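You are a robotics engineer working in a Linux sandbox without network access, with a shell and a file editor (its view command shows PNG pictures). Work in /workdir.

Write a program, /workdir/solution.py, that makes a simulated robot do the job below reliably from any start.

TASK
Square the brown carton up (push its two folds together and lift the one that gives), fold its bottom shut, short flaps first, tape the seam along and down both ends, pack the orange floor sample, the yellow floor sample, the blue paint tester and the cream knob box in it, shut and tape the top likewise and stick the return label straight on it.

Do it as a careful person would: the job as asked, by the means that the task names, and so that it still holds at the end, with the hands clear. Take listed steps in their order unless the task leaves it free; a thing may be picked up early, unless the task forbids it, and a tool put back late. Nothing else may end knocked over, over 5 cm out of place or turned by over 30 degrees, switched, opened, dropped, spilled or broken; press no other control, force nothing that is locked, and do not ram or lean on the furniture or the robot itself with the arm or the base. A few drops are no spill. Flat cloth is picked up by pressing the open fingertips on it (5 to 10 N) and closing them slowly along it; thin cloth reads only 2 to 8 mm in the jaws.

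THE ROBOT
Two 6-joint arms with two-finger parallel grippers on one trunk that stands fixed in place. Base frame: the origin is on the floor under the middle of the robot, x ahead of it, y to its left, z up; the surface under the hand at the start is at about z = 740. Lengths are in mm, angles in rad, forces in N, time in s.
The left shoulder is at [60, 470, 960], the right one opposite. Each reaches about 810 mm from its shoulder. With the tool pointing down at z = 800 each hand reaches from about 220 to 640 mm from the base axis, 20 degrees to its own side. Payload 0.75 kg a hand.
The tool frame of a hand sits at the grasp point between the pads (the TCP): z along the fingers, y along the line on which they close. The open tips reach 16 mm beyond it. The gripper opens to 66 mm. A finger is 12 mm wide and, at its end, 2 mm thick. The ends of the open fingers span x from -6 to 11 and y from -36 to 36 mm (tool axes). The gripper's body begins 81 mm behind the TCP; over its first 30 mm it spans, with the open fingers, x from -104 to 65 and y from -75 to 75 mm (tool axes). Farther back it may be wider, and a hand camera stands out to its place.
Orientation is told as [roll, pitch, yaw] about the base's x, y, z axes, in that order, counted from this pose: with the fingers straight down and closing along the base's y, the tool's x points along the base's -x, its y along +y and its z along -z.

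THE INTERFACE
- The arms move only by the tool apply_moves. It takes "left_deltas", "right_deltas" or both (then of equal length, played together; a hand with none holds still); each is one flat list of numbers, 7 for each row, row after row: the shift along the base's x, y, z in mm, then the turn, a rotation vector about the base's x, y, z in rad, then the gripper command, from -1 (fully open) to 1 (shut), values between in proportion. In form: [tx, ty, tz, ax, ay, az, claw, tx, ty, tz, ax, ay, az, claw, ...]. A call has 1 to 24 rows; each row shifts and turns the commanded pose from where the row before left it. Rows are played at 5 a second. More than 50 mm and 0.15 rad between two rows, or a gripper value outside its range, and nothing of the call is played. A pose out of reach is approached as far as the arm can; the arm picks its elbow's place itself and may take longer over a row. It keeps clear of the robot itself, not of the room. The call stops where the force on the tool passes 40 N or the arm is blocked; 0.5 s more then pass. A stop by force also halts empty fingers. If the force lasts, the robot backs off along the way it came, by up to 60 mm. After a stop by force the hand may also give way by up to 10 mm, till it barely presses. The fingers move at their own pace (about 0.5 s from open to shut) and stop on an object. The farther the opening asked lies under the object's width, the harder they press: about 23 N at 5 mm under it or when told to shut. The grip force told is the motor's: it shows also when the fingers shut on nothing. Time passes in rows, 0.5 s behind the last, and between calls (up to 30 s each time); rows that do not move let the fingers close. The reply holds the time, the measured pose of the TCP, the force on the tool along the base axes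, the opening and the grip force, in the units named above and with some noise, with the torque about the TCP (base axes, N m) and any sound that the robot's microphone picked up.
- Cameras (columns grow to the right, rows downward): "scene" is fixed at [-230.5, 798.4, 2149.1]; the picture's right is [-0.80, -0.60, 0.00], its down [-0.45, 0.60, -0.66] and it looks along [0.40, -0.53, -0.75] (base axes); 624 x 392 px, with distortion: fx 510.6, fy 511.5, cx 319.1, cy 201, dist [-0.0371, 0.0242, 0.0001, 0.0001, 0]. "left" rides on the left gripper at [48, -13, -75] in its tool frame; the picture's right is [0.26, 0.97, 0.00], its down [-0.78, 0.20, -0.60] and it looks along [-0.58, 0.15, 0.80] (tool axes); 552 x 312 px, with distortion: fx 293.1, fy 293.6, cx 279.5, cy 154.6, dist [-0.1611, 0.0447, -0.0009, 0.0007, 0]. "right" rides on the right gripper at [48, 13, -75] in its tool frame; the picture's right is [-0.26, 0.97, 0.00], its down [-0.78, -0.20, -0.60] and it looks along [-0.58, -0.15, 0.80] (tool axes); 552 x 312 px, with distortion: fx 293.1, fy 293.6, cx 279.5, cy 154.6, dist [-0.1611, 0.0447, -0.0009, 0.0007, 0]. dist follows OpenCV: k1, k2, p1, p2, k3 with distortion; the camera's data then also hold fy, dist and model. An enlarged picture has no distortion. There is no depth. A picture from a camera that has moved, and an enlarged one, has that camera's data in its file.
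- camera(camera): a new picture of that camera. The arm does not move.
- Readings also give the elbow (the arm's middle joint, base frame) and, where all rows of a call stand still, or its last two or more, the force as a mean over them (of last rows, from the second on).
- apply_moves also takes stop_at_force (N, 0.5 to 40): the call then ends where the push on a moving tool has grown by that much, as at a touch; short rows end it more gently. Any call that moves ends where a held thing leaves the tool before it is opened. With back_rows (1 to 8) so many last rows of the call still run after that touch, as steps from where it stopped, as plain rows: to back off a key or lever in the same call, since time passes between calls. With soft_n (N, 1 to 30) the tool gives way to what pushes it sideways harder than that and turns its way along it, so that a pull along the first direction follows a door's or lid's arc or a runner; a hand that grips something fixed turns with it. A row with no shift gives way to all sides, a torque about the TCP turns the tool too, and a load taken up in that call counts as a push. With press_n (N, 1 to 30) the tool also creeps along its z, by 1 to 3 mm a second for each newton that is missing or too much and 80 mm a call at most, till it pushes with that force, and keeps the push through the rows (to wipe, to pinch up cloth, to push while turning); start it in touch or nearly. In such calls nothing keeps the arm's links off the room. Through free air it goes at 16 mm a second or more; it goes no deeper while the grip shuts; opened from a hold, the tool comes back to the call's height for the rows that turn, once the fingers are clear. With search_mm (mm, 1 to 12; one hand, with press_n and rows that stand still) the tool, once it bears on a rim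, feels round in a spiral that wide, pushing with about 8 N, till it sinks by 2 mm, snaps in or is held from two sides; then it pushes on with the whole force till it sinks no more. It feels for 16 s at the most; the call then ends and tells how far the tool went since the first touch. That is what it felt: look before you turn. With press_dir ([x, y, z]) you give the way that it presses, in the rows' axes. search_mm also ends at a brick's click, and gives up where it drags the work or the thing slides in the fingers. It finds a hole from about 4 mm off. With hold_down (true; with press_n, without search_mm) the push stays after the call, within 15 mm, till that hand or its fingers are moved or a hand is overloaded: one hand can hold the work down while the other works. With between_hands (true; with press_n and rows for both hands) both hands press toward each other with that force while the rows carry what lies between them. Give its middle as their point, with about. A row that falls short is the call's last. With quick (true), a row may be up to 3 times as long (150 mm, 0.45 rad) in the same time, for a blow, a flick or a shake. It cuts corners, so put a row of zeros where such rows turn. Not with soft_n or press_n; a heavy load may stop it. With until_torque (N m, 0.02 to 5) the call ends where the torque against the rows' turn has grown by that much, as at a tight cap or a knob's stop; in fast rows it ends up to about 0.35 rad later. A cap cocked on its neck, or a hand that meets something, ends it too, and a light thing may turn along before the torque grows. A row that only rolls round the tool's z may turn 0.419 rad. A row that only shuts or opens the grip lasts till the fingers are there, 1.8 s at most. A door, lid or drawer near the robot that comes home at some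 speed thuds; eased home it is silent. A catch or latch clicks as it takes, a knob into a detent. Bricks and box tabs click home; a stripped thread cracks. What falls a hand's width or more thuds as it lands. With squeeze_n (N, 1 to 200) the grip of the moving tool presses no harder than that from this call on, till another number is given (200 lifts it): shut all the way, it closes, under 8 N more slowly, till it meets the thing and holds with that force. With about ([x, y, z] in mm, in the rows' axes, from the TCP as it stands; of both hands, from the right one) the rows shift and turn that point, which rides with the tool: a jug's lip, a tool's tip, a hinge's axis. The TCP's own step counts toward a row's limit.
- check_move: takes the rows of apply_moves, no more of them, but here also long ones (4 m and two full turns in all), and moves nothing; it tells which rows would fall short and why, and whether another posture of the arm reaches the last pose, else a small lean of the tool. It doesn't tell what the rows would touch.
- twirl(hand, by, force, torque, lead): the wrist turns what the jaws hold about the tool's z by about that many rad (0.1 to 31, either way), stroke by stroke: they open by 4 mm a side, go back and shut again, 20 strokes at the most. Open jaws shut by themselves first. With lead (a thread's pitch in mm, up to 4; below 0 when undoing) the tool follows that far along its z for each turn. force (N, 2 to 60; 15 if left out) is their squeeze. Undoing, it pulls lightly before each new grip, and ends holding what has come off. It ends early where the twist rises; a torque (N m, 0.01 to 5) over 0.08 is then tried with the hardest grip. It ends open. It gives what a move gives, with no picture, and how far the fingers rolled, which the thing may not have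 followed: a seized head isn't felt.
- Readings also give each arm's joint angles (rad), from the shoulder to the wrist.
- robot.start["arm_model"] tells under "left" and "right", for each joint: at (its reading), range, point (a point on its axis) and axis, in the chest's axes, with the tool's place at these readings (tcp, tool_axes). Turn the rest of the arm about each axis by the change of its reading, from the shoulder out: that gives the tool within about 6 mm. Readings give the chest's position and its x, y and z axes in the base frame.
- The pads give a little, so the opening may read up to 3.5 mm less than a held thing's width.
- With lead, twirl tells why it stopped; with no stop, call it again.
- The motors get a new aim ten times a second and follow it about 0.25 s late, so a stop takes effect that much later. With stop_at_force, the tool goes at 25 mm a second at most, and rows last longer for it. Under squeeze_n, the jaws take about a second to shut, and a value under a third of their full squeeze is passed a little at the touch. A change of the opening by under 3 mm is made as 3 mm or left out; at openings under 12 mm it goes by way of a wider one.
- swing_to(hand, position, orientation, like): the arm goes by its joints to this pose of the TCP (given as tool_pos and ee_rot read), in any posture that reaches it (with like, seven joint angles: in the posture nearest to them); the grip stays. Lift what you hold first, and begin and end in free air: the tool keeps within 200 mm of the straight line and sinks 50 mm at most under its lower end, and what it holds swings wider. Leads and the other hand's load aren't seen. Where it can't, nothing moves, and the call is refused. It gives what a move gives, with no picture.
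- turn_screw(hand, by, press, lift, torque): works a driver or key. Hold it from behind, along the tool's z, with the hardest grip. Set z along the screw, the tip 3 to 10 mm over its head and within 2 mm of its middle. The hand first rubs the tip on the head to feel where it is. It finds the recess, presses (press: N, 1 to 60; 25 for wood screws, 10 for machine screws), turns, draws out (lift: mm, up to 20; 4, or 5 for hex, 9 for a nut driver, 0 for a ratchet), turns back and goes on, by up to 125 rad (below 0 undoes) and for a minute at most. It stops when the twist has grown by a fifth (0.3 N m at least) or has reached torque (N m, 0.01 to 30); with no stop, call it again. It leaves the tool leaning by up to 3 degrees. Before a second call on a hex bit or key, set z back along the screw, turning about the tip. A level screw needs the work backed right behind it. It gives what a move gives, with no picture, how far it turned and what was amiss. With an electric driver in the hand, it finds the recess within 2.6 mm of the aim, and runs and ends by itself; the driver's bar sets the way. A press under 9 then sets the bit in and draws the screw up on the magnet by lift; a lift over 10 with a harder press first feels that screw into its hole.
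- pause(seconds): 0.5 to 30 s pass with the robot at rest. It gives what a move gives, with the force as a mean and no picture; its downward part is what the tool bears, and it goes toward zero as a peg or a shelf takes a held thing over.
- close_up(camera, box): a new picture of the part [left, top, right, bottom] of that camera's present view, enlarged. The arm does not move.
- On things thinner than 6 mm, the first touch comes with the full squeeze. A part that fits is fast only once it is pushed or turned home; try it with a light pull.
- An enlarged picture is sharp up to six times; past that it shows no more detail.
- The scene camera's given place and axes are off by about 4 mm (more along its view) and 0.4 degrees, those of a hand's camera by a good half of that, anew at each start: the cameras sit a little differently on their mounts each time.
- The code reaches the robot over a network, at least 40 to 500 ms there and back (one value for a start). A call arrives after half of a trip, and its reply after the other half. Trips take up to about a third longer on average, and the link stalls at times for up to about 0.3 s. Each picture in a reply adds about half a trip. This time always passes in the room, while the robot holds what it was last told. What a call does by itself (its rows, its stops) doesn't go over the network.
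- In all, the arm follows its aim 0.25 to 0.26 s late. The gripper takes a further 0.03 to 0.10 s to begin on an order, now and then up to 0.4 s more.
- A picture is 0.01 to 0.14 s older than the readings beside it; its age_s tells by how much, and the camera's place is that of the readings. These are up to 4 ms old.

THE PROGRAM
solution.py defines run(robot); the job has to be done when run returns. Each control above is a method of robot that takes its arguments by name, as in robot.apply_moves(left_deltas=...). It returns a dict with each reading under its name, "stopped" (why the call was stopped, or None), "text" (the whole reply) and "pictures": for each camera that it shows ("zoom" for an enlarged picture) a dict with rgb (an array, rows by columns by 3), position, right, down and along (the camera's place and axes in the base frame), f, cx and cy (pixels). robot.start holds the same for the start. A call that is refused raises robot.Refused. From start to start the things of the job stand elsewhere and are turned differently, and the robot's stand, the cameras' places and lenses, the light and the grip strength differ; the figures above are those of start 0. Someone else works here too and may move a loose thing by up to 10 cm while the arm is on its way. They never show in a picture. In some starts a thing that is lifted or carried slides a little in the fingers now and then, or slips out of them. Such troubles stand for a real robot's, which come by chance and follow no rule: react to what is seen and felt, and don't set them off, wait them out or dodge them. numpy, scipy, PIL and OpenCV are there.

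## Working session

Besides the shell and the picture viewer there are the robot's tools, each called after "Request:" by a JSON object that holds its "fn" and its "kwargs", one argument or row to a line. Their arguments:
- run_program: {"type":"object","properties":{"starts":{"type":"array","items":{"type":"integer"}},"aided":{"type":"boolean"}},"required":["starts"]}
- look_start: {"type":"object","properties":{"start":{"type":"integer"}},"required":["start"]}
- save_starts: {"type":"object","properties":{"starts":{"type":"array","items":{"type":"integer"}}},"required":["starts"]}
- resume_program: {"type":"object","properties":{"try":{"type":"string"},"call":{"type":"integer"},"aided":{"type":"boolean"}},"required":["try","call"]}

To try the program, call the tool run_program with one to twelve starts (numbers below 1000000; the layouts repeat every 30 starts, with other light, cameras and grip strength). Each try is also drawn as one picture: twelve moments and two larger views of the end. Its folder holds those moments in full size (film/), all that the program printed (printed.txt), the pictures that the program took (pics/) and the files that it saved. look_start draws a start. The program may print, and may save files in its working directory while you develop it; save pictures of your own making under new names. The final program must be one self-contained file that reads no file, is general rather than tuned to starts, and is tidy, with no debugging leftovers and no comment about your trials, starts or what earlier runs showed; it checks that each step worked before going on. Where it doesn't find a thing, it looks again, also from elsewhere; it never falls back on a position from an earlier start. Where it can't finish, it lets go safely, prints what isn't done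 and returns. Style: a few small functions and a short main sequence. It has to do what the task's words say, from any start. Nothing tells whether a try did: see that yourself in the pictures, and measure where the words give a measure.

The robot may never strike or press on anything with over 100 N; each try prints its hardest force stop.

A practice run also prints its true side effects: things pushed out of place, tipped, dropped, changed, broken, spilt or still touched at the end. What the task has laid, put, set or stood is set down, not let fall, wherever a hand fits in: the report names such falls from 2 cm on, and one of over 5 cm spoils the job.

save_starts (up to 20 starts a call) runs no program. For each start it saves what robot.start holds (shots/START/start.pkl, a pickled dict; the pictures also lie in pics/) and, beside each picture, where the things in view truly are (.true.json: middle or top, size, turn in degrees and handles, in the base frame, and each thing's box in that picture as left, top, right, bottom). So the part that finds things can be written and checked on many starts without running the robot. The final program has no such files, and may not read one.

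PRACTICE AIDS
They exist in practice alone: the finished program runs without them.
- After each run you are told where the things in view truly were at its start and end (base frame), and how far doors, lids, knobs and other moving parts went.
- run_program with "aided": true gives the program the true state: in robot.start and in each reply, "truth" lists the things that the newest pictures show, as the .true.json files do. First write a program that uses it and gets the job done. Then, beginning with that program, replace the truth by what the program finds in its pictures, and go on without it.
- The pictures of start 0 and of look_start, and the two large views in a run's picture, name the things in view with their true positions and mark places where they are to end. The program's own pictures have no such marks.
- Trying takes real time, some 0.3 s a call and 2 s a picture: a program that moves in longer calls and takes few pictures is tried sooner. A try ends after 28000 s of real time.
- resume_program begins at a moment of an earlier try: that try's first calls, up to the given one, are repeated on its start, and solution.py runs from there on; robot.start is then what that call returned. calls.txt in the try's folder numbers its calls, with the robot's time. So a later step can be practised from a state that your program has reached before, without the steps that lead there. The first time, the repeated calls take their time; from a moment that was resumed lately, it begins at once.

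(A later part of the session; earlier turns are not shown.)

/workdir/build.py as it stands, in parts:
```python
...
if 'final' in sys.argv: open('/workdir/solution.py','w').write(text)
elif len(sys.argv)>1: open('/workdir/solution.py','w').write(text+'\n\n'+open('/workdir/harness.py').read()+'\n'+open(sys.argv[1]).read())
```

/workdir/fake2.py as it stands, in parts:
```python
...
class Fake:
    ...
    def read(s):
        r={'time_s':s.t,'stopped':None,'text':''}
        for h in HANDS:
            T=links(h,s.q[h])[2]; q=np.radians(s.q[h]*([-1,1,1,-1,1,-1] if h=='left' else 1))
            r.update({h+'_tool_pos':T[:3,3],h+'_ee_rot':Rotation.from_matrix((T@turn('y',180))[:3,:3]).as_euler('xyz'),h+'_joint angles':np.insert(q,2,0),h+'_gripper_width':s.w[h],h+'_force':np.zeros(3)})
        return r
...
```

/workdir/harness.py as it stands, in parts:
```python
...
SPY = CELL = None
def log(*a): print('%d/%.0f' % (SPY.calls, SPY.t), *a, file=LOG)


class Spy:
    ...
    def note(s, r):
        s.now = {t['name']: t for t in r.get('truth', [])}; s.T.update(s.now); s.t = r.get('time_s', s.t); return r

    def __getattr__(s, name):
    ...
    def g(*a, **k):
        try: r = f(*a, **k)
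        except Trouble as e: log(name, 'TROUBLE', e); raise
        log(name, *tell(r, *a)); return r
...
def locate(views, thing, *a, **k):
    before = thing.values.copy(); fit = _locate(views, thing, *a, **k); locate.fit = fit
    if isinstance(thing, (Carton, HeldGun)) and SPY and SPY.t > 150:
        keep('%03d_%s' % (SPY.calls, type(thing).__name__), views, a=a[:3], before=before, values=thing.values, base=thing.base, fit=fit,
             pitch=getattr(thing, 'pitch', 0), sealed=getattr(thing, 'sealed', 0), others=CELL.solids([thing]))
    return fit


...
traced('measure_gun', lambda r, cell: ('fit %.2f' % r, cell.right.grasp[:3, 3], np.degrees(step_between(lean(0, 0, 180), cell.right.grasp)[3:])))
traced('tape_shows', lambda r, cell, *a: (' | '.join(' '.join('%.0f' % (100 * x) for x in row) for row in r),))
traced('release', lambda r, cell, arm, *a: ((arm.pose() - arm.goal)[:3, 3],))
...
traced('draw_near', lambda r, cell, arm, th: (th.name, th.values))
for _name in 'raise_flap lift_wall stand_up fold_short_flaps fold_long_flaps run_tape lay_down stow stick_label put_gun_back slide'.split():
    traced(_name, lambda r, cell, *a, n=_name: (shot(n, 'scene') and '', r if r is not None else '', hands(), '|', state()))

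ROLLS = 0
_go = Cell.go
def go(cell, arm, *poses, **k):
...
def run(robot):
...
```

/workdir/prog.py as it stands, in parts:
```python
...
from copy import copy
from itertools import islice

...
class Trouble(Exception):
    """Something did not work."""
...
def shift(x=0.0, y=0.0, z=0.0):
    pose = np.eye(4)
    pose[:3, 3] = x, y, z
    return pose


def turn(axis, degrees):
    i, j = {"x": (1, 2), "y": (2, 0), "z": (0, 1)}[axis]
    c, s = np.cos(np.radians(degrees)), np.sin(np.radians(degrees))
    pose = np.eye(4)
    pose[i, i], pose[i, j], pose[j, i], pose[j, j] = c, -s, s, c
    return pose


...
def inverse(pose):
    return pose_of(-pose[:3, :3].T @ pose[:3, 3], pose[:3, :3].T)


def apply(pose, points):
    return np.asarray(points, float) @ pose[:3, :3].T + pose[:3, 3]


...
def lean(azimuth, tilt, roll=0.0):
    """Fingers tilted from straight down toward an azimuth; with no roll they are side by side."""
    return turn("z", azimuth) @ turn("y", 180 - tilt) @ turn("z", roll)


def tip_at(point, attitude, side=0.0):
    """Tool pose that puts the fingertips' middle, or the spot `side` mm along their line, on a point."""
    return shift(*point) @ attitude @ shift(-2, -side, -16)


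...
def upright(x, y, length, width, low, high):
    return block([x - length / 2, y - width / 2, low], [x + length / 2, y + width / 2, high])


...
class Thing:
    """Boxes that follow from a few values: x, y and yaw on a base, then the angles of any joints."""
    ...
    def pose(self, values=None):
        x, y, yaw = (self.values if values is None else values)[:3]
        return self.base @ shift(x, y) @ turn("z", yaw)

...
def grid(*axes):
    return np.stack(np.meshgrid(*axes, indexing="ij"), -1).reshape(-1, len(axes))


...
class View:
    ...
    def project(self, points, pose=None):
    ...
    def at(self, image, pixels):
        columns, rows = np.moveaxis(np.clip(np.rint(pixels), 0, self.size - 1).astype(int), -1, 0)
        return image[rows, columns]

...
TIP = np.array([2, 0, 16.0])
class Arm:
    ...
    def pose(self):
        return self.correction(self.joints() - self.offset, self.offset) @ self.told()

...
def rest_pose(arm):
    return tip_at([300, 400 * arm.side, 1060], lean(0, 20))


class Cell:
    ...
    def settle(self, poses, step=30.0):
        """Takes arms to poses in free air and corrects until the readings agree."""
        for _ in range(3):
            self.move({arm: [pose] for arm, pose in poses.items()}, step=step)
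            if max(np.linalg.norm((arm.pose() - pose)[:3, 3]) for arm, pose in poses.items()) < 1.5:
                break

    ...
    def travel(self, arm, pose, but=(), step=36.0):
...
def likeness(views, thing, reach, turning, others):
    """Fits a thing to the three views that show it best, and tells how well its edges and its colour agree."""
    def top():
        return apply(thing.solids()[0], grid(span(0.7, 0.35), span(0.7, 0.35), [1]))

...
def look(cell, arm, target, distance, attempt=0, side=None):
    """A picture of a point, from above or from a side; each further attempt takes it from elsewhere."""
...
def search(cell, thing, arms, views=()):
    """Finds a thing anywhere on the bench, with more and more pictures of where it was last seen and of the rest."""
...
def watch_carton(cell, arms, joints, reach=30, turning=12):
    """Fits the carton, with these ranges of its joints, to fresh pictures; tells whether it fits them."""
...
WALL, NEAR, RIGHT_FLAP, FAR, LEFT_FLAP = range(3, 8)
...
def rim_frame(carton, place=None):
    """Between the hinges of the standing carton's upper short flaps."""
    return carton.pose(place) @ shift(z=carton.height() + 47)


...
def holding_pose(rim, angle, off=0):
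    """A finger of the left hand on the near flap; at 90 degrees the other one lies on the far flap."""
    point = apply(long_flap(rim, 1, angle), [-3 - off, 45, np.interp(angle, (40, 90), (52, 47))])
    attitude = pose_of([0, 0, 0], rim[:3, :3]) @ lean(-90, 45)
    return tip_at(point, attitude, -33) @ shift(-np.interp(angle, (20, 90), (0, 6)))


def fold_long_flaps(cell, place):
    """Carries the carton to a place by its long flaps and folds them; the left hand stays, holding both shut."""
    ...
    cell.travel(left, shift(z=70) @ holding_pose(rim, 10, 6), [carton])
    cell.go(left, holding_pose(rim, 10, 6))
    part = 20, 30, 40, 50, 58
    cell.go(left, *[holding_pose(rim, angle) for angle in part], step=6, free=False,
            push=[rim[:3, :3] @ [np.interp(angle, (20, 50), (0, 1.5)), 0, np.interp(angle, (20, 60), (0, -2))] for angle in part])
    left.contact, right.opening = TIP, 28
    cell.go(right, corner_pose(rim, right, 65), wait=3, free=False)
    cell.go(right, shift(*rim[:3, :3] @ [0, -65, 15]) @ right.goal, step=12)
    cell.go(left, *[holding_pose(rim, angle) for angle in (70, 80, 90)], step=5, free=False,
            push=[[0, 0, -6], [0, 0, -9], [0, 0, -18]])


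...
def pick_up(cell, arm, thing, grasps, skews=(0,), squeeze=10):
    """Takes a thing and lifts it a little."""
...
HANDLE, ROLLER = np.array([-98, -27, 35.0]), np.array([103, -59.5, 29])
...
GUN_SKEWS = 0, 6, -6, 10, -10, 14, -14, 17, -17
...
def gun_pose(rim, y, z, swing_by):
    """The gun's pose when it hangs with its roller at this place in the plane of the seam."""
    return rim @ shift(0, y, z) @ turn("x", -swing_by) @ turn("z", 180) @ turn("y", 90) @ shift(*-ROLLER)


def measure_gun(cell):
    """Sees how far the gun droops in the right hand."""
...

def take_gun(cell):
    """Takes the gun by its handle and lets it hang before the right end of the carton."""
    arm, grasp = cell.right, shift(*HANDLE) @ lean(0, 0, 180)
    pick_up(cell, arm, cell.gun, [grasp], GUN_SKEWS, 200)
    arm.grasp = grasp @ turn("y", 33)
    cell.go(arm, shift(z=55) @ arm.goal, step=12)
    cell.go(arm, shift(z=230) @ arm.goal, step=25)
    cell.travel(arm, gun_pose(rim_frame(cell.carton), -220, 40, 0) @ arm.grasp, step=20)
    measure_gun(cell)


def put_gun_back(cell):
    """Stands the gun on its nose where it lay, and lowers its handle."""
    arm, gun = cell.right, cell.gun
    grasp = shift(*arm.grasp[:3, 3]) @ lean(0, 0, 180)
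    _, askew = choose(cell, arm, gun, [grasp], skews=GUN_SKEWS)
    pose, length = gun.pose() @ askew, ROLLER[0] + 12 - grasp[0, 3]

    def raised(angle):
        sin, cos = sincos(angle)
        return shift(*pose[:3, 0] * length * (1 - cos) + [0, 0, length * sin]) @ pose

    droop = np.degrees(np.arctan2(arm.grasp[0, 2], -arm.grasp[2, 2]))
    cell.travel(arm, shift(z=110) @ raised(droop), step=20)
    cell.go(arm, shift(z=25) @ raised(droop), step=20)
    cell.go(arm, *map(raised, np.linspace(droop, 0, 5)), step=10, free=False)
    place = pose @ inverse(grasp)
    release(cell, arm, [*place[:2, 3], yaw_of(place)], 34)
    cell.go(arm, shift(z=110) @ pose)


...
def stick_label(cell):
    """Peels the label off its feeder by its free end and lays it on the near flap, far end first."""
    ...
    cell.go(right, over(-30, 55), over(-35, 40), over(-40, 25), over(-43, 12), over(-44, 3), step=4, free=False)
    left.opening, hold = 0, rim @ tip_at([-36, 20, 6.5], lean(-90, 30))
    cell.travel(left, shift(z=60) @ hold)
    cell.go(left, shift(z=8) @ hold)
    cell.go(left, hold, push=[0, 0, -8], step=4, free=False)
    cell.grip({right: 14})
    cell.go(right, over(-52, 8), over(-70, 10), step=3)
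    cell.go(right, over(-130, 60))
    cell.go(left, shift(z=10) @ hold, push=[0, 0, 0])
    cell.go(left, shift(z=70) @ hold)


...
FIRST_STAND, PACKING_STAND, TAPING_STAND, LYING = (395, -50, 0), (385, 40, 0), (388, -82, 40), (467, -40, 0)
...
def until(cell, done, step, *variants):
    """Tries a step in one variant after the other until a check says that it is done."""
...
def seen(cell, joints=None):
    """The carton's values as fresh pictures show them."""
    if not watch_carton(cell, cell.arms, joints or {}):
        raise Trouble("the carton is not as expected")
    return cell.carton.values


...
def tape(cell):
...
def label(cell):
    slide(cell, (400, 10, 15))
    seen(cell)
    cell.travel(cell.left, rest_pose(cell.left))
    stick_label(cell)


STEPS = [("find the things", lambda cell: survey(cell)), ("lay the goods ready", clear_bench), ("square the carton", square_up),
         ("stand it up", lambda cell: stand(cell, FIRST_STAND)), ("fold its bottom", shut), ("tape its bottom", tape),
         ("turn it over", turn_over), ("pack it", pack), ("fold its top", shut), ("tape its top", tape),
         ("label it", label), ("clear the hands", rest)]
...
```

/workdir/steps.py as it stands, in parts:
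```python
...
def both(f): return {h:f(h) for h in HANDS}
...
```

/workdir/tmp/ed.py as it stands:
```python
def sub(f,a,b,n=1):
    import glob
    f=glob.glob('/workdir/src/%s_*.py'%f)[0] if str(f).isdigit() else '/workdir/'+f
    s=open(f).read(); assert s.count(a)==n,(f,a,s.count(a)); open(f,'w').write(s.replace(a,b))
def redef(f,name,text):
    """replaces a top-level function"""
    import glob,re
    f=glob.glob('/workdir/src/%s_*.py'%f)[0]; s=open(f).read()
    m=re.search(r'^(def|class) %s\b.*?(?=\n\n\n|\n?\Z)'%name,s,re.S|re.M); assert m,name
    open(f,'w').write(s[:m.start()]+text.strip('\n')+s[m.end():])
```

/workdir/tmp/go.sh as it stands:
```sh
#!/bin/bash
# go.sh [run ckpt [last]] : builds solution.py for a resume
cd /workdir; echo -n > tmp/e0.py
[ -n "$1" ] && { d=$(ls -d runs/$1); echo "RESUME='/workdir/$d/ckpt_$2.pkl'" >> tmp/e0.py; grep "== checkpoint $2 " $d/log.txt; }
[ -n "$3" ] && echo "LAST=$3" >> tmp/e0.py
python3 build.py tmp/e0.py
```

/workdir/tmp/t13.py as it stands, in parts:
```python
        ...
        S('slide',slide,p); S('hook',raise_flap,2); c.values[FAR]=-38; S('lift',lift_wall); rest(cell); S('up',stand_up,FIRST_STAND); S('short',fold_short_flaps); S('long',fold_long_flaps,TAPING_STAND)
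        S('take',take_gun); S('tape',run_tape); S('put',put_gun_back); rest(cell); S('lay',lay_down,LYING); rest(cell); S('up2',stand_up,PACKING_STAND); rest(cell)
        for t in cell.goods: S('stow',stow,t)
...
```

View /workdir/tmp/a.png

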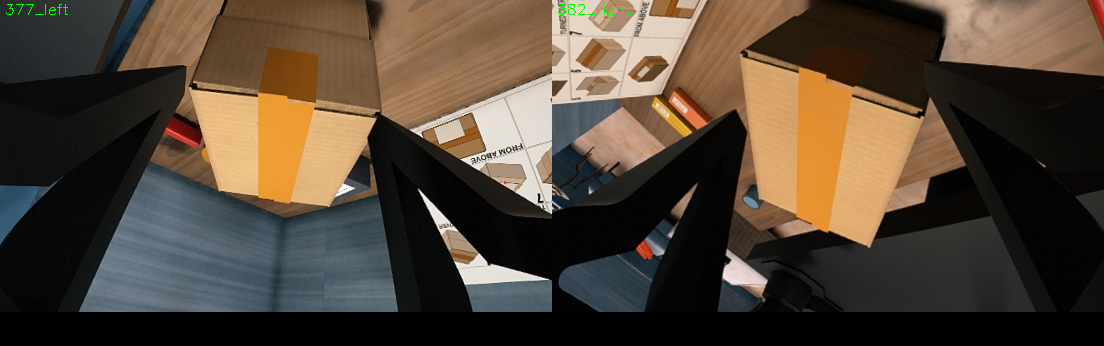

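```bash
cd /workdir; cd tmp; python3 - <<'E'
from ed import *
redef(8,'take_gun','''
def take_gun(cell):
    """Takes the gun by its handle and lifts it till it hangs free."""
    arm, grasp = cell.right, shift(*HANDLE) @ lean(0, 0, 180)
    pick_up(cell, arm, cell.gun, [grasp], GUN_SKEWS, 200)
    arm.grasp = grasp @ turn("y", 33)
    cell.go(arm, shift(z=55) @ arm.goal, step=12)
    cell.go(arm, shift(z=230) @ arm.goal, step=25)
''')
redef(8,'run_tape','''
def roll(cell, *stations, wait=0):
    """Takes the roller through stations (y, z, swing, push along y and z); tells whether tape was heard to run."""
    arm, rim = cell.right, rim_frame(cell.carton)
    arm.contact = apply(inverse(arm.grasp), ROLLER)
    cell.go(arm, *[gun_pose(rim, *station[:3]) @ arm.grasp for station in stations], step=6, free=False,
            push=[rim[:3, :3] @ [0, *station[3:]] for station in stations], wait=wait)
    return bool(re.search(r"\\brip\\b", cell.reply["text"]))


def start_tape(cell):
    """Presses the tape's end on the carton's right end and rolls up that wall."""
    arm, rim = cell.right, rim_frame(cell.carton)
    for press in (7, 8, 9):
        cell.travel(arm, gun_pose(rim, -220, 40, 0) @ arm.grasp, step=20)
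        measure_gun(cell)
        cell.settle({arm: gun_pose(rim, -143, -32, -52) @ arm.grasp}, step=20)
        heard = roll(cell, (-125, -32, -52, 0, 0), (-125, -32, -52, press, 0), wait=3)
        if roll(cell, (-125, -10, -52, press, 0)) or heard:
            roll(cell, (-125, 14, -52, press, 0), wait=2)
            return
        roll(cell, (-160, -10, -45, 0, 0))
    raise Trouble("the tape does not take")


def run_tape(cell):
    """Rolls the gun along the seam and down the left end, where drawing it away cuts the tape."""
    (left, right), rim = cell.arms, rim_frame(cell.carton)
    roll(cell, (-125, 18, -48, 2, 1), (-121, 28, -35, 0, 2), (-104, 28, -10, 0, 1), (-100, 18.5, -5, 0, -8), wait=2)
    roll(cell, (15, 18.5, 0, 1, -8))
    cell.go(left, shift(z=25) @ left.goal, push=[0, 0, 0], step=8)
    left.opening, hold = 0, rim @ tip_at([55, 65, 6.5], lean(-150, 42))
    cell.go(left, rim @ tip_at([75, 115, 50], lean(-150, 42)))
    roll(cell, (85, 18.5, 10, 1, -8))
    cell.go(left, shift(z=25) @ hold)
    cell.go(left, hold, push=[0, 0, -16], step=5, free=False)
    roll(cell, (106, 18.5, 20, 1, -7))
    roll(cell, (108, 18.5, 25, 0, 0), (130, 18, 40, 0, 0), (134, 7, 50, 0, 1))
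    for press in (7, 9):
        heard = roll(cell, (125, 7, 50, -press, 1), wait=3)
        if roll(cell, (125, -10, 53, -press, 0)) or heard:
            break
    roll(cell, (125, -36, 55, -press, -1))
    roll(cell, (150, -36, 45, 0, 0))
    roll(cell, (190, 20, 30, 0, 0), (200, 60, 15, 0, 0))
    cell.go(left, shift(z=25) @ hold, push=[0, 0, 0], step=8)
    cell.go(left, shift(-20, 120, 65) @ hold)
    cell.travel(left, rest_pose(left))
    cell.go(right, *[gun_pose(rim, y, 130, 0) @ right.grasp for y in (150, -220)])
''')
redef(8,'tape_shows','''
def tape_shows(cell):
    """For each length of the strip, from the right end to the left, whether it is more orange than the card beside it."""
    rim, solids = rim_frame(cell.carton), cell.carton.solids()
    track = [(-114, -27), (-114, -6), *[(y, 7.5) for y in np.linspace(-101, 101, 12)], (114, -6), (114, -27)]
    points = apply(rim, grid((-15, -9, 9, 15, -42, -34, 34, 42), [0], [0]) + np.insert(track, 0, 0, axis=1)[:, None])
    shows = np.zeros(len(track), bool)
    for attempt, arm in product(range(2), cell.arms):
        if not shows.all():
            view = look(cell, arm, apply(rim, [0, 80 * arm.side, 0]), 270, attempt, rim[:3, :3] @ [0, 0.7 * arm.side, 0.7])
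            tones = np.log(view.at(cv2.blur(view.rgb, (3, 3)), view.project(points)) + 6.0) @ [1, 0, -1]
            clear = view.shows(points.reshape(-1, 3), solids).reshape(-1, 8).all(1)
            shows |= clear & (np.median(tones[:, :4], 1) - np.median(tones[:, 4:], 1) > 0.25)
    return shows
''')
sub(1,"import islice","import islice, product")
sub(8,'''    arm, gun = cell.right, cell.gun
''','''    arm, gun = cell.right, cell.gun
    arm.contact = TIP
''')
sub(8,'''    cell.go(left, shift(z=10) @ hold, push=[0, 0, 0])
    cell.go(left, shift(z=70) @ hold)
''','''    cell.go(left, shift(z=15) @ hold, push=[0, 0, 0])
    left.opening = 48
    for y in (45, 15, -15, -45):
        spot = rim @ tip_at([-36, y, 6.5], lean(-90, 30))
        cell.go(left, shift(z=15) @ spot)
        cell.go(left, spot, push=[0, 0, -8], step=5, free=False)
        cell.go(left, shift(z=15) @ spot, push=[0, 0, 0])
    cell.go(left, shift(z=70) @ spot)


def label_shows(cell):
    """Whether the label is seen to lie straight on the carton's top."""
    label = Thing("label", [upright(0, 0, 114, 76, 0, 0.6)], colour="white", turning=45, values=(-36, 0, 90))
    label.base = rim_frame(cell.carton) @ shift(z=6.5)
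    views = [look(cell, arm, label.pose()[:3, 3], 260, side=(0, 0, 1)) for arm in cell.arms]
    fit = likeness(views, label, 40, 30, cell.solids())
    return fit > 0.7 and abs(label.values[2] - 90) < 10
''')
sub(6,'''    cell.go(left, *[holding_pose(rim, angle) for angle in (70, 80, 90)], step=5, free=False,
            push=[[0, 0, -6], [0, 0, -9], [0, 0, -18]])''','''    press_shut(cell, 70, 80)


def press_shut(cell, *angles):
    """The left hand takes the long flaps through their last degrees, and stays there holding both."""
    arm, rim = cell.left, rim_frame(cell.carton)
    cell.go(arm, *[holding_pose(rim, angle) for angle in (*angles, 90)], step=5, free=False,
            push=[[0, 0, -force] for force in np.interp((*angles, 90), (70, 80, 90), (6, 9, 16))])
    if (arm.pose() - arm.goal)[2, 3] > 12:
        raise Trouble("the long flaps jam")''')
redef(9,'shut','''
def shut_short_flaps(cell):
    short = [RIGHT_FLAP, LEFT_FLAP]
    until(cell, lambda: seen(cell, {k: (40, 115) for k in short})[short].min() > 83, fold_short_flaps, [], [], [])


def shut_and_tape(cell):
    if cell.carton.values[NEAR] < 90:
        fold_long_flaps(cell, TAPING_STAND)
    else:
        cell.travel(cell.left, holding_pose(rim_frame(cell.carton), 90, 30))
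        press_shut(cell)
    watch_carton(cell, [cell.right], {}, 15, 6)
    take_gun(cell)
    start_tape(cell)
    run_tape(cell)
    put_gun_back(cell)


def is_taped(cell):
    shows = tape_shows(cell) if watch_carton(cell, cell.arms, {}) else np.zeros(1, bool)
    if shows.sum() < 5:
        seen(cell, {NEAR: (-60, 80), FAR: (-60, 80)})
    return shows.all()
''')
redef(9,'tape','''
def seal(cell):
    until(cell, lambda: is_taped(cell), shut_and_tape, [], [], [])
''')
sub(9,'''    cell.travel(cell.left, rest_pose(cell.left))
    stick_label(cell)
''','''    cell.travel(cell.left, rest_pose(cell.left))
    until(cell, lambda: label_shows(cell), stick_label, [])
''')
sub(9,'''("fold its bottom", shut), ("tape its bottom", tape)''','''("fold the short bottom flaps", shut_short_flaps),
         ("shut and tape the bottom", seal)''')
sub(9,'''("fold its top", shut), ("tape its top", tape)''','''("fold the short top flaps", shut_short_flaps),
         ("shut and tape the top", seal)''')
sub('harness.py',"(' | '.join(' '.join('%.0f' % (100 * x) for x in row) for row in r),))","(''.join('.#'[int(x)] for x in r),))\ntraced('label_shows', lambda r, cell: (r, 'fit %.2f' % locate.fit, locate.values, SPY.T['return label'] if SPY.T else ''))")
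sub('harness.py',"locate.fit = fit","locate.fit, locate.values = fit, thing.values")
sub('harness.py',"""        return r
    g.__name__""" if 0 else "ROLLS = 0","ROLLS = 1")
E
cd ..; tmp/go.sh; cd tmp; sed -i "s/S('take',take_gun); S('tape',run_tape)/S('take',take_gun); S('start',start_tape); S('tape',run_tape)/g" t13.py; sed -i "s/'stopped':None,'text':''/'stopped':None,'text':'rip'/" ../fake2.py; (python3 t13.py 9 20 > o1.txt & python3 t13.py 0 12 > o2.txt; wait; cat o1.txt o2.txt | cut -c1-400)
```

```text
9  (458, 4, 0) tape{Rarm=3} stow{Lyello=4} tape{Rarm=2} label{Rcarto=-1, Lcarto=-1} 387 999 34s
20  (456, -20, -1) lift{Lplat=5} tape{Rarm=3} tape{Rarm=2} label{Rcarto=-1, Lcarto=-1} 369 962 31s
0  (462, -20, 0) tape{Rarm=3} start{Rlabel=4} tape{Rarm=2} label{Rcarto=-1, Lcarto=-1} 419 1064 35s
12  clear{Lknob =-12} (456, -20, -1) lift{Lplat=5} tape{Rarm=3} tape{Rarm=2} label{Rcarto=-1, Lcarto=-1} 399 1030 33s
```

Request:
{"fn": "run_program", "kwargs": {
  "starts": [20,0,12,9],
  "aided": true
}}

```text
start 20: the program crashed; ended at 646 s after 294 calls; force stops 0; side effects: tape gun is still touched; picture: runs/082_start20/film.png
truly, at the start (base frame, mm): brown carton middle [428.0, 70.0, 742.0], turned -90.0 degrees; orange floor sample middle [304.0, 298.0, 750.0], turned 29.0 degrees; brown carton inside top [383.0, 70.0, 823.0], turned -90.0 degrees; yellow floor sample middle [416.0, 275.0, 750.0], turned -92.0 degrees; blue paint tester middle [637.0, 248.0, 760.0], turned 18.0 degrees; cream knob box middle [484.0, 366.0, 759.0], turned -83.0 degrees; return label middle [648.0, -200.0, 815.0], turned -90.0 degrees; brown carton back bottom flap middle [337.0, -90.0, 751.0], turned to 0.0 degrees (shut 90.0, open 0.0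); brown carton front bottom flap middle [337.0, 70.0, 742.0], turned to 0.0 degrees (shut 90.0, open 0.0); brown carton back wall middle [428.0, -90.0, 751.0], turned to 178.0 degrees (shut 90.0, open 0.0); brown carton left bottom flap middle [341.0, 100.0, 748.0], turned to 0.0 degrees (shut 90.0, open 0.0); brown carton left wall middle [428.0, 100.0, 748.0], turned to 2.0 degrees (shut 90.0, open 0.0); brown carton left top flap middle [515.0, 100.0, 748.0], turned to 0.0 degrees (shut 90.0, open 0.0); brown carton back top flap middle [519.0, -90.0, 751.0], turned to 0.0 degrees (shut 90.0, open 0.0); brown carton front top flap middle [519.0, 70.0, 742.0], turned to 0.0 degrees (shut 90.0, open 0.0); red tape gun middle [452.0, -318.0, 769.0], turned 5.0 degrees
truly, at the end (base frame, mm): brown carton middle [307.0, 25.0, 871.0], turned -43.0 degrees; orange floor sample middle [593.0, 371.0, 750.0], turned 0.0 degrees; yellow floor sample middle [372.0, 339.0, 750.0], turned 180.0 degrees; blue paint tester middle [637.0, 248.0, 760.0], turned 18.0 degrees; cream knob box middle [484.0, 366.0, 759.0], turned -83.0 degrees; return label middle [648.0, -200.0, 815.0], turned -90.0 degrees; red tape gun middle [371.0, -54.0, 1162.0], turned -106.0 degrees; brown carton front bottom flap middle [325.0, 45.0, 952.0], turned to 42.5 degrees (shut 90.0, open 0.0); brown carton left bottom flap middle [311.0, 130.0, 915.0], turned to 94.8 degrees (shut 90.0, open 0.0); brown carton back bottom flap middle [400.0, 117.0, 946.0], turned to 53.9 degrees (shut 90.0, open 0.0); brown carton left wall middle [282.0, 159.0, 871.0], turned to 87.6 degrees (shut 90.0, open 0.0); brown carton right bottom flap middle [418.0, 36.0, 915.0], turned to 95.0 degrees (shut 90.0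, open 0.0); brown carton back wall middle [422.0, 141.0, 871.0], turned to 92.4 degrees (shut 90.0, open 0.0); brown carton left top flap middle [282.0, 159.0, 784.0], turned to -0.1 degrees (shut 90.0, open 0.0); brown carton back top flap middle [422.0, 140.0, 780.0], turned to 1.2 degrees (shut 90.0, open 0.0)
truly, parts that move: brown carton back bottom flap turns from 90 (shut) to 0 (open) degrees: 0 at the start, -77.4 to 91.1 on the way, 53.9 at the end; brown carton front bottom flap turns from 90 (shut) to 0 (open) degrees: 0 at the start, -0.2 to 90.4 on the way, 42.5 at the end; brown carton back wall turns from 90 (shut) to 0 (open) degrees: 178 at the start, 45 to 178 on the way, 92.4 at the end; brown carton left bottom flap turns from 90 (shut) to 0 (open) degrees: 0 at the start, -13.8 to 166.8 on the way, 94.8 at the end; brown carton left wall turns from 90 (shut) to 0 (open) degrees: 2 at the start, 2 to 135 on the way, 87.6 at the end; brown carton left top flap turns from 90 (shut) to 0 (open) degrees: 0 at the start, -0.1 to 0 on the way, -0.1 at the end; brown carton back top flap turns from 90 (shut) to 0 (open) degrees: 0 at the start, 0 to 5.3 on the way, 1.2 at the end; brown carton front top flap turns from 90 (shut) to 0 (open) degrees: 0 at the start, -2.1 to 2 on the way, 0.1 at the end
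go
    return self.move({arm: list(poses)}, push=None if push is None else {arm: push}, **options)
           ~~~~~~~~~^^^^^^^^^^^^^^^^^^^^^^^^^^^^^^^^^^^^^^^^^^^^^^^^^^^^^^^^^^^^^^^^^^^^^^^^^^^
  File "solution.py", line 631, in move
    self.take(self.robot.apply_moves(**deltas, **options))
              ~~~~~~~~~~~~~~~~~~~~~~^^^^^^^^^^^^^^^^^^^^^
  File "solution.py", line 1689, in call
    s.calls += 1; r = s.note(getattr(s.robot, name)(**k))
                             ~~~~~~~~~~~~~~~~~~~~~~^^^^^
           ~~~~~~~~~~~~^^
Refused: row 1 steps farther than a row can; nothing moved

During handling of the above exception, another exception occurred:

Traceback (most recent call last):
  File "solution.py", line 1825, in run
    shot('stop', 'scene'); let_go(cell); return
                           ~~~~~~^^^^^^
  File "solution.py", line 1727, in g
    try: r = f(*a, **k)
             ~^^^^^^^^^
  File "solution.py", line 1533, in let_go
    put_gun_back(cell)
    ~~~~~~~~~~~~^^^^^^
  File "solution.py", line 1727, in g
    try: r = f(*a, **k)
             ~^^^^^^^^^
  File "solution.py", line 1401, in put_gun_back
    cell.go(arm, shift(z=25) @ raised(droop), step=20)
    ~~~~~~~^^^^^^^^^^^^^^^^^^^^^^^^^^^^^^^^^^^^^^^^^^^
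  File "solution.py", line 1773, in go
    r = _go(cell, arm, *poses, **k)
  File "solution.py", line 644, in go
    return self.move({arm: list(poses)}, push=None if push is None else {arm: push}, **options)
           ~~~~~~~~~^^^^^^^^^^^^^^^^^^^^^^^^^^^^^^^^^^^^^^^^^^^^^^^^^^^^^^^^^^^^^^^^^^^^^^^^^^^
  File "solution.py", line 631, in move
    self.take(self.robot.apply_moves(**deltas, **options))
              ~~~~~~~~~~~~~~~~~~~~~~^^^^^^^^^^^^^^^^^^^^^
  File "solution.py", line 1689, in call
    s.calls += 1; r = s.note(getattr(s.robot, name)(**k))
                             ~~~~~~~~~~~~~~~~~~~~~~^^^^^
Refused: row 1 steps farther than a row can; nothing moved

start 0: the program ran to its end; ended at 736 s after 300 calls; force stops 0; side effects: none; picture: runs/082_start0/film.png
truly, at the start (base frame, mm): brown carton middle [374.0, -108.0, 742.0], turned -79.0 degrees; orange floor sample middle [319.0, 172.0, 750.0], turned -78.0 degrees; brown carton inside top [330.0, -116.0, 823.0], turned -79.0 degrees; yellow floor sample middle [456.0, 93.0, 750.0], turned 50.0 degrees; blue paint tester middle [627.0, -150.0, 760.0], turned -89.0 degrees; cream knob box middle [635.0, 178.0, 759.0], turned 91.0 degrees; return label middle [678.0, -328.0, 815.0], turned -93.0 degrees; brown carton back wall middle [404.0, -265.0, 751.0], turned to 178.0 degrees (shut 90.0, open 0.0); brown carton back bottom flap middle [315.0, -282.0, 751.0], turned to 0.0 degrees (shut 90.0, open 0.0); brown carton front bottom flap middle [284.0, -125.0, 742.0], turned to 0.0 degrees (shut 90.0, open 0.0); brown carton back top flap middle [494.0, -247.0, 751.0], turned to 0.0 degrees (shut 90.0, open 0.0); brown carton left wall middle [368.0, -78.0, 748.0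], turned to 2.0 degrees (shut 90.0, open 0.0); brown carton left bottom flap middle [282.0, -95.0, 748.0], turned to 0.0 degrees (shut 90.0, open 0.0); brown carton front top flap middle [464.0, -90.0, 742.0], turned to 0.0 degrees (shut 90.0, open 0.0); brown carton left top flap middle [454.0, -61.0, 748.0], turned to 0.0 degrees (shut 90.0, open 0.0); red tape gun middle [541.0, -489.0, 769.0], turned -7.0 degrees
truly, at the end (base frame, mm): brown carton middle [331.0, -138.0, 871.0], turned -54.0 degrees; orange floor sample middle [430.0, 370.0, 750.0], turned 0.0 degrees; brown carton inside top [397.0, -90.0, 916.0], turned -54.0 degrees; yellow floor sample middle [575.0, 369.0, 750.0], turned 0.0 degrees; blue paint tester middle [447.0, 277.0, 760.0], turned 1.0 degrees; cream knob box middle [328.0, 353.0, 759.0], turned 80.0 degrees; return label middle [678.0, -328.0, 815.0], turned -93.0 degrees
truly, parts that move: brown carton back wall turns from 90 (shut) to 0 (open) degrees: 178 at the start, 45 to 178 on the way, 92.2 at the end; brown carton back bottom flap turns from 90 (shut) to 0 (open) degrees: 0 at the start, -77.6 to 90.4 on the way, 53.3 at the end; brown carton front bottom flap turns from 90 (shut) to 0 (open) degrees: 0 at the start, -0.4 to 90.4 on the way, 53.2 at the end; brown carton back top flap turns from 90 (shut) to 0 (open) degrees: 0 at the start, 0 to 1.6 on the way, 1.5 at the end; brown carton left wall turns from 90 (shut) to 0 (open) degrees: 2 at the start, 2 to 135 on the way, 87.8 at the end; brown carton left bottom flap turns from 90 (shut) to 0 (open) degrees: 0 at the start, -12.7 to 167.2 on the way, 95.6 at the end; brown carton front top flap turns from 90 (shut) to 0 (open) degrees: 0 at the start, -0.1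 to 1.1 on the way, -0.1 at the end; brown carton left top flap turns from 90 (shut) to 0 (open) degrees: 0 at the start, 0 to 0 on the way, -0 at the end
STOP in shut and tape the bottom row 1 steps farther than a row can; nothing moved

start 12: the program crashed; ended at 726 s after 313 calls; force stops 0; side effects: none; picture: runs/082_start12/film.png
truly, at the start (base frame, mm): brown carton middle [371.0, 54.0, 742.0], turned -67.0 degrees; orange floor sample middle [326.0, 259.0, 750.0], turned -98.0 degrees; brown carton inside top [330.0, 37.0, 823.0], turned -67.0 degrees; yellow floor sample middle [455.0, 279.0, 750.0], turned -180.0 degrees; blue paint tester middle [452.0, 381.0, 760.0], turned 48.0 degrees; cream knob box middle [591.0, 57.0, 759.0], turned -119.0 degrees; return label middle [648.0, -198.0, 815.0], turned -83.0 degrees; brown carton back bottom flap middle [348.0, -128.0, 751.0], turned to 0.0 degrees (shut 90.0, open 0.0); brown carton back wall middle [433.0, -93.0, 751.0], turned to 178.0 degrees (shut 90.0, open 0.0); brown carton front bottom flap middle [287.0, 19.0, 742.0], turned to 0.0 degrees (shut 90.0, open 0.0); brown carton left bottom flap middle [279.0, 49.0, 748.0], turned to 0.0 degrees (shut 90.0, open 0.0); brown carton back top flap middle [517.0, -58.0, 751.0], turned to 0.0 degrees (shut 90.0, open 0.0); brown carton left wall middle [360.0, 82.0, 748.0], turned to 2.0 degrees (shut 90.0, open 0.0); brown carton left top flap middle [441.0, 116.0, 748.0], turned to 0.0 degrees (shut 90.0, open 0.0); brown carton front top flap middle [456.0, 89.0, 742.0], turned to 0.0 degrees (shut 90.0, open 0.0); red tape gun middle [424.0, -347.0, 769.0], turned -13.0 degrees
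truly, at the end (base frame, mm): brown carton middle [289.0, -138.0, 871.0], turned -58.0 degrees; orange floor sample middle [492.0, 294.0, 750.0], turned 180.0 degrees; brown carton inside top [358.0, -94.0, 916.0], turned -58.0 degrees; yellow floor sample middle [570.0, 369.0, 750.0], turned 180.0 degrees; blue paint tester middle [452.0, 381.0, 760.0], turned 48.0 degrees; cream knob box middle [330.0, 354.0, 759.0], turned -89.0 degrees; return label middle [648.0, -198.0, 815.0], turned -83.0 degrees; brown carton back bottom flap middle [397.0, -78.0, 922.0], turned to 90.4 degrees (shut 90.0, open 0.0); brown carton left bottom flap middle [321.0, -37.0, 913.0], turned to 97.0 degrees (shut 90.0, open 0.0); brown carton left wall middle [301.0, -2.0, 871.0], turned to 87.6 degrees (shut 90.0, open 0.0); brown carton front bottom flap middle [324.0, -116.0, 922.0], turned to 90.5 degrees (shut 90.0, open 0.0); brown carton back wall middle [431.0, -56.0, 871.0], turned to 92.4 degrees (shut 90.0, open 0.0); brown carton right wall middle [420.0, -192.0, 871.0], turned to 87.6 degrees (shut 90.0, open 0.0); brown carton left top flap middle [301.0, -2.0, 784.0], turned to -0.2 degrees (shut 90.0, open 0.0); red tape gun middle [533.0, 78.0, 789.0], turned -114.0 degrees; brown carton back top flap middle [431.0, -56.0, 780.0], turned to -0.3 degrees (shut 90.0, open 0.0)
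truly, parts that move: brown carton back bottom flap turns from 90 (shut) to 0 (open) degrees: 0 at the start, -73.4 to 90.4 on the way, 90.4 at the end; brown carton back wall turns from 90 (shut) to 0 (open) degrees: 178 at the start, 45 to 178 on the way, 92.4 at the end; brown carton front bottom flap turns from 90 (shut) to 0 (open) degrees: 0 at the start, -0.2 to 90.5 on the way, 90.5 at the end; brown carton left bottom flap turns from 90 (shut) to 0 (open) degrees: 0 at the start, -12.8 to 166.8 on the way, 97 at the end; brown carton back top flap turns from 90 (shut) to 0 (open) degrees: 0 at the start, -0.3 to 1.9 on the way, -0.3 at the end; brown carton left wall turns from 90 (shut) to 0 (open) degrees: 2 at the start, 2 to 135 on the way, 87.6 at the end; brown carton left top flap turns from 90 (shut) to 0 (open) degrees: 0 at the start, -0.3 to 0 on the way, -0.2 at the end; brown carton front top flap turns from 90 (shut) to 0 (open) degrees: 0 at the start, 0 to 1.6 on the way, 1.5 at the end
go
    return self.move({arm: list(poses)}, push=None if push is None else {arm: push}, **options)
           ~~~~~~~~~^^^^^^^^^^^^^^^^^^^^^^^^^^^^^^^^^^^^^^^^^^^^^^^^^^^^^^^^^^^^^^^^^^^^^^^^^^^
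  File "solution.py", line 631, in move
    self.take(self.robot.apply_moves(**deltas, **options))
              ~~~~~~~~~~~~~~~~~~~~~~^^^^^^^^^^^^^^^^^^^^^
  File "solution.py", line 1689, in call
    s.calls += 1; r = s.note(getattr(s.robot, name)(**k))
                             ~~~~~~~~~~~~~~~~~~~~~~^^^^^
           ~~~~~~~~~~~~^^
Refused: row 1 steps farther than a row can; nothing moved

During handling of the above exception, another exception occurred:

Traceback (most recent call last):
  File "solution.py", line 1825, in run
    shot('stop', 'scene'); let_go(cell); return
                           ~~~~~~^^^^^^
  File "solution.py", line 1727, in g
    try: r = f(*a, **k)
             ~^^^^^^^^^
  File "solution.py", line 1533, in let_go
    put_gun_back(cell)
    ~~~~~~~~~~~~^^^^^^
  File "solution.py", line 1727, in g
    try: r = f(*a, **k)
             ~^^^^^^^^^
  File "solution.py", line 1401, in put_gun_back
    cell.go(arm, shift(z=25) @ raised(droop), step=20)
    ~~~~~~~^^^^^^^^^^^^^^^^^^^^^^^^^^^^^^^^^^^^^^^^^^^
  File "solution.py", line 1773, in go
    r = _go(cell, arm, *poses, **k)
  File "solution.py", line 644, in go
    return self.move({arm: list(poses)}, push=None if push is None else {arm: push}, **options)
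           ~~~~~~~~~^^^^^^^^^^^^^^^^^^^^^^^^^^^^^^^^^^^^^^^^^^^^^^^^^^^^^^^^^^^^^^^^^^^^^^^^^^^
  File "solution.py", line 631, in move
    self.take(self.robot.apply_moves(**deltas, **options))
              ~~~~~~~~~~~~~~~~~~~~~~^^^^^^^^^^^^^^^^^^^^^
  File "solution.py", line 1689, in call
    s.calls += 1; r = s.note(getattr(s.robot, name)(**k))
                             ~~~~~~~~~~~~~~~~~~~~~~^^^^^
Refused: row 1 steps farther than a row can; nothing moved

start 9: the program crashed; ended at 945 s after 415 calls; force stops 0; side effects: tape gun is still touched; picture: runs/082_start9/film.png
truly, at the start (base frame, mm): brown carton middle [407.0, 27.0, 742.0], turned -94.0 degrees; orange floor sample middle [570.0, 204.0, 750.0], turned -65.0 degrees; brown carton inside top [362.0, 30.0, 823.0], turned -94.0 degrees; yellow floor sample middle [320.0, 301.0, 750.0], turned -70.0 degrees; blue paint tester middle [453.0, 229.0, 760.0], turned -92.0 degrees; cream knob box middle [475.0, 313.0, 759.0], turned -174.0 degrees; return label middle [642.0, -227.0, 815.0], turned -79.0 degrees; brown carton back bottom flap middle [305.0, -126.0, 751.0], turned to 0.0 degrees (shut 90.0, open 0.0); brown carton back wall middle [396.0, -132.0, 751.0], turned to 178.0 degrees (shut 90.0, open 0.0); brown carton front bottom flap middle [316.0, 33.0, 742.0], turned to 0.0 degrees (shut 90.0, open 0.0); brown carton left bottom flap middle [322.0, 63.0, 748.0], turned to 0.0 degrees (shut 90.0, open 0.0); brown carton back top flap middle [487.0, -138.0, 751.0], turned to 0.0 degrees (shut 90.0, open 0.0); brown carton left wall middle [409.0, 57.0, 748.0], turned to 2.0 degrees (shut 90.0, open 0.0); brown carton front top flap middle [498.0, 21.0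, 742.0], turned to 0.0 degrees (shut 90.0, open 0.0); brown carton left top flap middle [496.0, 52.0, 748.0], turned to 0.0 degrees (shut 90.0, open 0.0); red tape gun middle [426.0, -347.0, 769.0], turned -1.0 degrees
truly, at the end (base frame, mm): brown carton middle [228.0, 126.0, 871.0], turned -83.0 degrees; orange floor sample middle [589.0, 296.0, 750.0], turned 0.0 degrees; yellow floor sample middle [606.0, 373.0, 750.0], turned 1.0 degrees; blue paint tester middle [328.0, 372.0, 760.0], turned -91.0 degrees; cream knob box middle [475.0, 313.0, 759.0], turned -174.0 degrees; return label middle [642.0, -227.0, 815.0], turned -79.0 degrees; red tape gun middle [291.0, 51.0, 1092.0], turned -82.0 degrees; brown carton front bottom flap middle [268.0, 130.0, 922.0], turned to 90.3 degrees (shut 90.0, open 0.0); brown carton back bottom flap middle [350.0, 134.0, 922.0], turned to 90.4 degrees (shut 90.0, open 0.0); brown carton left bottom flap middle [299.0, 203.0, 914.0], turned to 95.4 degrees (shut 90.0, open 0.0); brown carton left wall middle [296.0, 243.0, 871.0], turned to 87.6 degrees (shut 90.0, open 0.0); brown carton back wall middle [391.0, 139.0, 871.0], turned to 92.4 degrees (shut 90.0, open 0.0); brown carton left top flap middle [296.0, 243.0, 784.0], turned to -0.2 degrees (shut 90.0, open 0.0); brown carton front top flap middle [228.0, 126.0, 780.0], turned to 0.6 degrees (shut 90.0, open 0.0); brown carton back top flap middle [390.0, 139.0, 780.0], turned to 1.0 degrees (shut 90.0, open 0.0)
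truly, parts that move: brown carton back bottom flap turns from 90 (shut) to 0 (open) degrees: 0 at the start, -79.6 to 90.6 on the way, 90.4 at the end; brown carton back wall turns from 90 (shut) to 0 (open) degrees: 178 at the start, 45 to 178 on the way, 92.4 at the end; brown carton front bottom flap turns from 90 (shut) to 0 (open) degrees: 0 at the start, -0.2 to 90.6 on the way, 90.3 at the end; brown carton left bottom flap turns from 90 (shut) to 0 (open) degrees: 0 at the start, -14.6 to 167.2 on the way, 95.4 at the end; brown carton back top flap turns from 90 (shut) to 0 (open) degrees: 0 at the start, -0.1 to 3 on the way, 1 at the end; brown carton left wall turns from 90 (shut) to 0 (open) degrees: 2 at the start, 2 to 135 on the way, 87.6 at the end; brown carton front top flap turns from 90 (shut) to 0 (open) degrees: 0 at the start, -1.6 to 1.2 on the way, 0.6 at the end; brown carton left top flap turns from 90 (shut) to 0 (open) degrees: 0 at the start, -0.2 to 0 on the way, -0.2 at the end
go
    return self.move({arm: list(poses)}, push=None if push is None else {arm: push}, **options)
           ~~~~~~~~~^^^^^^^^^^^^^^^^^^^^^^^^^^^^^^^^^^^^^^^^^^^^^^^^^^^^^^^^^^^^^^^^^^^^^^^^^^^
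  File "solution.py", line 631, in move
    self.take(self.robot.apply_moves(**deltas, **options))
              ~~~~~~~~~~~~~~~~~~~~~~^^^^^^^^^^^^^^^^^^^^^
  File "solution.py", line 1689, in call
    s.calls += 1; r = s.note(getattr(s.robot, name)(**k))
                             ~~~~~~~~~~~~~~~~~~~~~~^^^^^
           ~~~~~~~~~~~~^^
Refused: row 1 steps farther than a row can; nothing moved

During handling of the above exception, another exception occurred:

Traceback (most recent call last):
  File "solution.py", line 1825, in run
    shot('stop', 'scene'); let_go(cell); return
                           ~~~~~~^^^^^^
  File "solution.py", line 1727, in g
    try: r = f(*a, **k)
             ~^^^^^^^^^
  File "solution.py", line 1533, in let_go
    put_gun_back(cell)
    ~~~~~~~~~~~~^^^^^^
  File "solution.py", line 1727, in g
    try: r = f(*a, **k)
             ~^^^^^^^^^
  File "solution.py", line 1401, in put_gun_back
    cell.go(arm, shift(z=25) @ raised(droop), step=20)
    ~~~~~~~^^^^^^^^^^^^^^^^^^^^^^^^^^^^^^^^^^^^^^^^^^^
  File "solution.py", line 1773, in go
    r = _go(cell, arm, *poses, **k)
  File "solution.py", line 644, in go
    return self.move({arm: list(poses)}, push=None if push is None else {arm: push}, **options)
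           ~~~~~~~~~^^^^^^^^^^^^^^^^^^^^^^^^^^^^^^^^^^^^^^^^^^^^^^^^^^^^^^^^^^^^^^^^^^^^^^^^^^^
  File "solution.py", line 631, in move
    self.take(self.robot.apply_moves(**deltas, **options))
              ~~~~~~~~~~~~~~~~~~~~~~^^^^^^^^^^^^^^^^^^^^^
  File "solution.py", line 1689, in call
    s.calls += 1; r = s.note(getattr(s.robot, name)(**k))
                             ~~~~~~~~~~~~~~~~~~~~~~^^^^^
Refused: row 1 steps farther than a row can; nothing moved
```

```bash
cd /workdir; for d in runs/082*; do echo $d; grep -E "TROUBLE|STOP|!!|tape_shows|label_shows|~ (left|right)" $d/log.txt | sed -E 's/  */ /g' | cut -c1-230; done
```

```text
runs/082_start0
291/707 STOP in shut and tape the bottom Refused('row 1 steps farther than a row can; nothing moved') Traceback (most recent call last):
runs/082_start12
284/675 ~ right hand out of reach, approached as far as the arm can: row 22 (row 22: the arm is stretched; short by 4.0 mm and 0.017 rad) ['run_tape:1444', 'roll:1412']
290/688 ~ right hand out of reach, approached as far as the arm can: row 16 (row 16: the arm is stretched; short by 7.0 mm and 0.017 rad) ['run_tape:1451', 'roll:1412']
295/699 ~ right hand out of reach, approached as far as the arm can: row 1 (row 1: joint 3 at its end (1 is at the shoulder); short by 24.0 mm and 0.052 rad) ['shut_and_tape:1615', 'run_tape:1455']
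295/699 run_tape TROUBLE a move was stopped (out of reach)
298/707 ~ right hand out of reach, approached as far as the arm can: row 21 (row 21: joint 3 at its end (1 is at the shoulder); short by 21.0 mm and 0.087 rad) ['put_gun_back:1400', 'travel:690']
298/707 put_gun_back TROUBLE a move was stopped (out of reach)
302/712 ~ right hand out of reach, approached as far as the arm can: row 2 (row 2: joint 3 at its end (1 is at the shoulder); short by 8.0 mm and 0.017 rad) ['let_go:1545', 'travel:690']
303/713 ~ right hand out of reach, approached as far as the arm can: row 1 (row 1: joint 3 at its end (1 is at the shoulder); short by 17.0 mm and 0.07 rad) ['let_go:1545', 'travel:690']
306/718 STOP in shut and tape the bottom Refused('row 1 steps farther than a row can; nothing moved') Traceback (most recent call last):
 shows = tape_shows(cell) if watch_carton(cell, cell.arms, {}) else np.zeros(1, bool)
310/722 ~ right hand out of reach, approached as far as the arm can: row 1 (row 1: joint 3 at its end (1 is at the shoulder); short by 5.0 mm and 0.052 rad) ['put_gun_back:1400', 'travel:690']
311/723 ~ right hand out of reach, approached as far as the arm can: row 1 (row 1: joint 3 at its end (1 is at the shoulder); short by 4.0 mm and 0.052 rad) ['put_gun_back:1400', 'travel:690']
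runs/082_start20
87/218 !! stopped in row 5 (left hand): the held thing left the tool; the commanded pose is now the measured one ['set_down:1241', 'travel:690']
87/218 set_down TROUBLE a move was stopped (stopped in row 5 (left hand): the held thing left the tool; the commanded pose is now the measured one)
284/637 !! stopped in row 18 (right hand): the arm was blocked; the commanded pose is now the measured one ['shut_and_tape:1615', 'run_tape:1455']
284/637 run_tape TROUBLE a move was stopped (stopped in row 18 (right hand): the arm was blocked; the commanded pose is now the measured one)
287/641 ~ right hand out of reach, approached as far as the arm can: row 3 (row 3: joint 3 at its end (1 is at the shoulder); short by 9.0 mm and 0.052 rad) ['put_gun_back:1400', 'travel:690']
288/642 ~ right hand out of reach, approached as far as the arm can: row 1 (row 1: joint 3 at its end (1 is at the shoulder); short by 13.0 mm and 0.07 rad) ['put_gun_back:1400', 'travel:690']
289/642 STOP in shut and tape the bottom Refused('row 1 steps farther than a row can; nothing moved') Traceback (most recent call last):
293/645 ~ right hand out of reach, approached as far as the arm can: row 1 (row 1: the arm is stretched; short by 20.0 mm and 0.017 rad) ['put_gun_back:1400', 'travel:690']
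runs/082_start9
329/767 tape_shows ........#.......
390/906 ~ right hand out of reach, approached as far as the arm can: row 22 (row 22: the arm is stretched; short by 5.0 mm and 0.017 rad) ['run_tape:1444', 'roll:1412']
398/921 ~ right hand out of reach, approached as far as the arm can: row 11 (row 11: the arm is stretched; short by 6.0 mm and 0.017 rad) ['run_tape:1451', 'roll:1412']
403/933 ~ right hand out of reach, approached as far as the arm can: row 1 (row 1: joint 3 at its end (1 is at the shoulder); short by 24.0 mm and 0.052 rad) ['shut_and_tape:1615', 'run_tape:1455']
403/933 run_tape TROUBLE a move was stopped (out of reach)
406/937 ~ right hand out of reach, approached as far as the arm can: row 3 (row 3: joint 3 at its end (1 is at the shoulder); short by 8.0 mm and 0.0 rad) ['put_gun_back:1400', 'travel:690']
407/938 ~ right hand out of reach, approached as far as the arm can: row 1 (row 1: joint 3 at its end (1 is at the shoulder); short by 10.0 mm and 0.017 rad) ['put_gun_back:1400', 'travel:690']
408/939 ~ right hand out of reach, approached as far as the arm can: row 1 (row 1: joint 3 at its end (1 is at the shoulder); short by 9.0 mm and 0.017 rad) ['put_gun_back:1400', 'travel:690']
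409/940 ~ right hand out of reach, approached as far as the arm can: row 1 (row 1: joint 3 at its end (1 is at the shoulder); short by 3.0 mm and 0.087 rad) ['put_gun_back:1400', 'travel:690']
410/940 STOP in shut and tape the bottom Refused('row 1 steps farther than a row can; nothing moved') Traceback (most recent call last):
414/944 ~ right hand out of reach, approached as far as the arm can: row 1 (row 1: the arm is stretched; short by 17.0 mm and 0.017 rad) ['put_gun_back:1400', 'travel:690']
```

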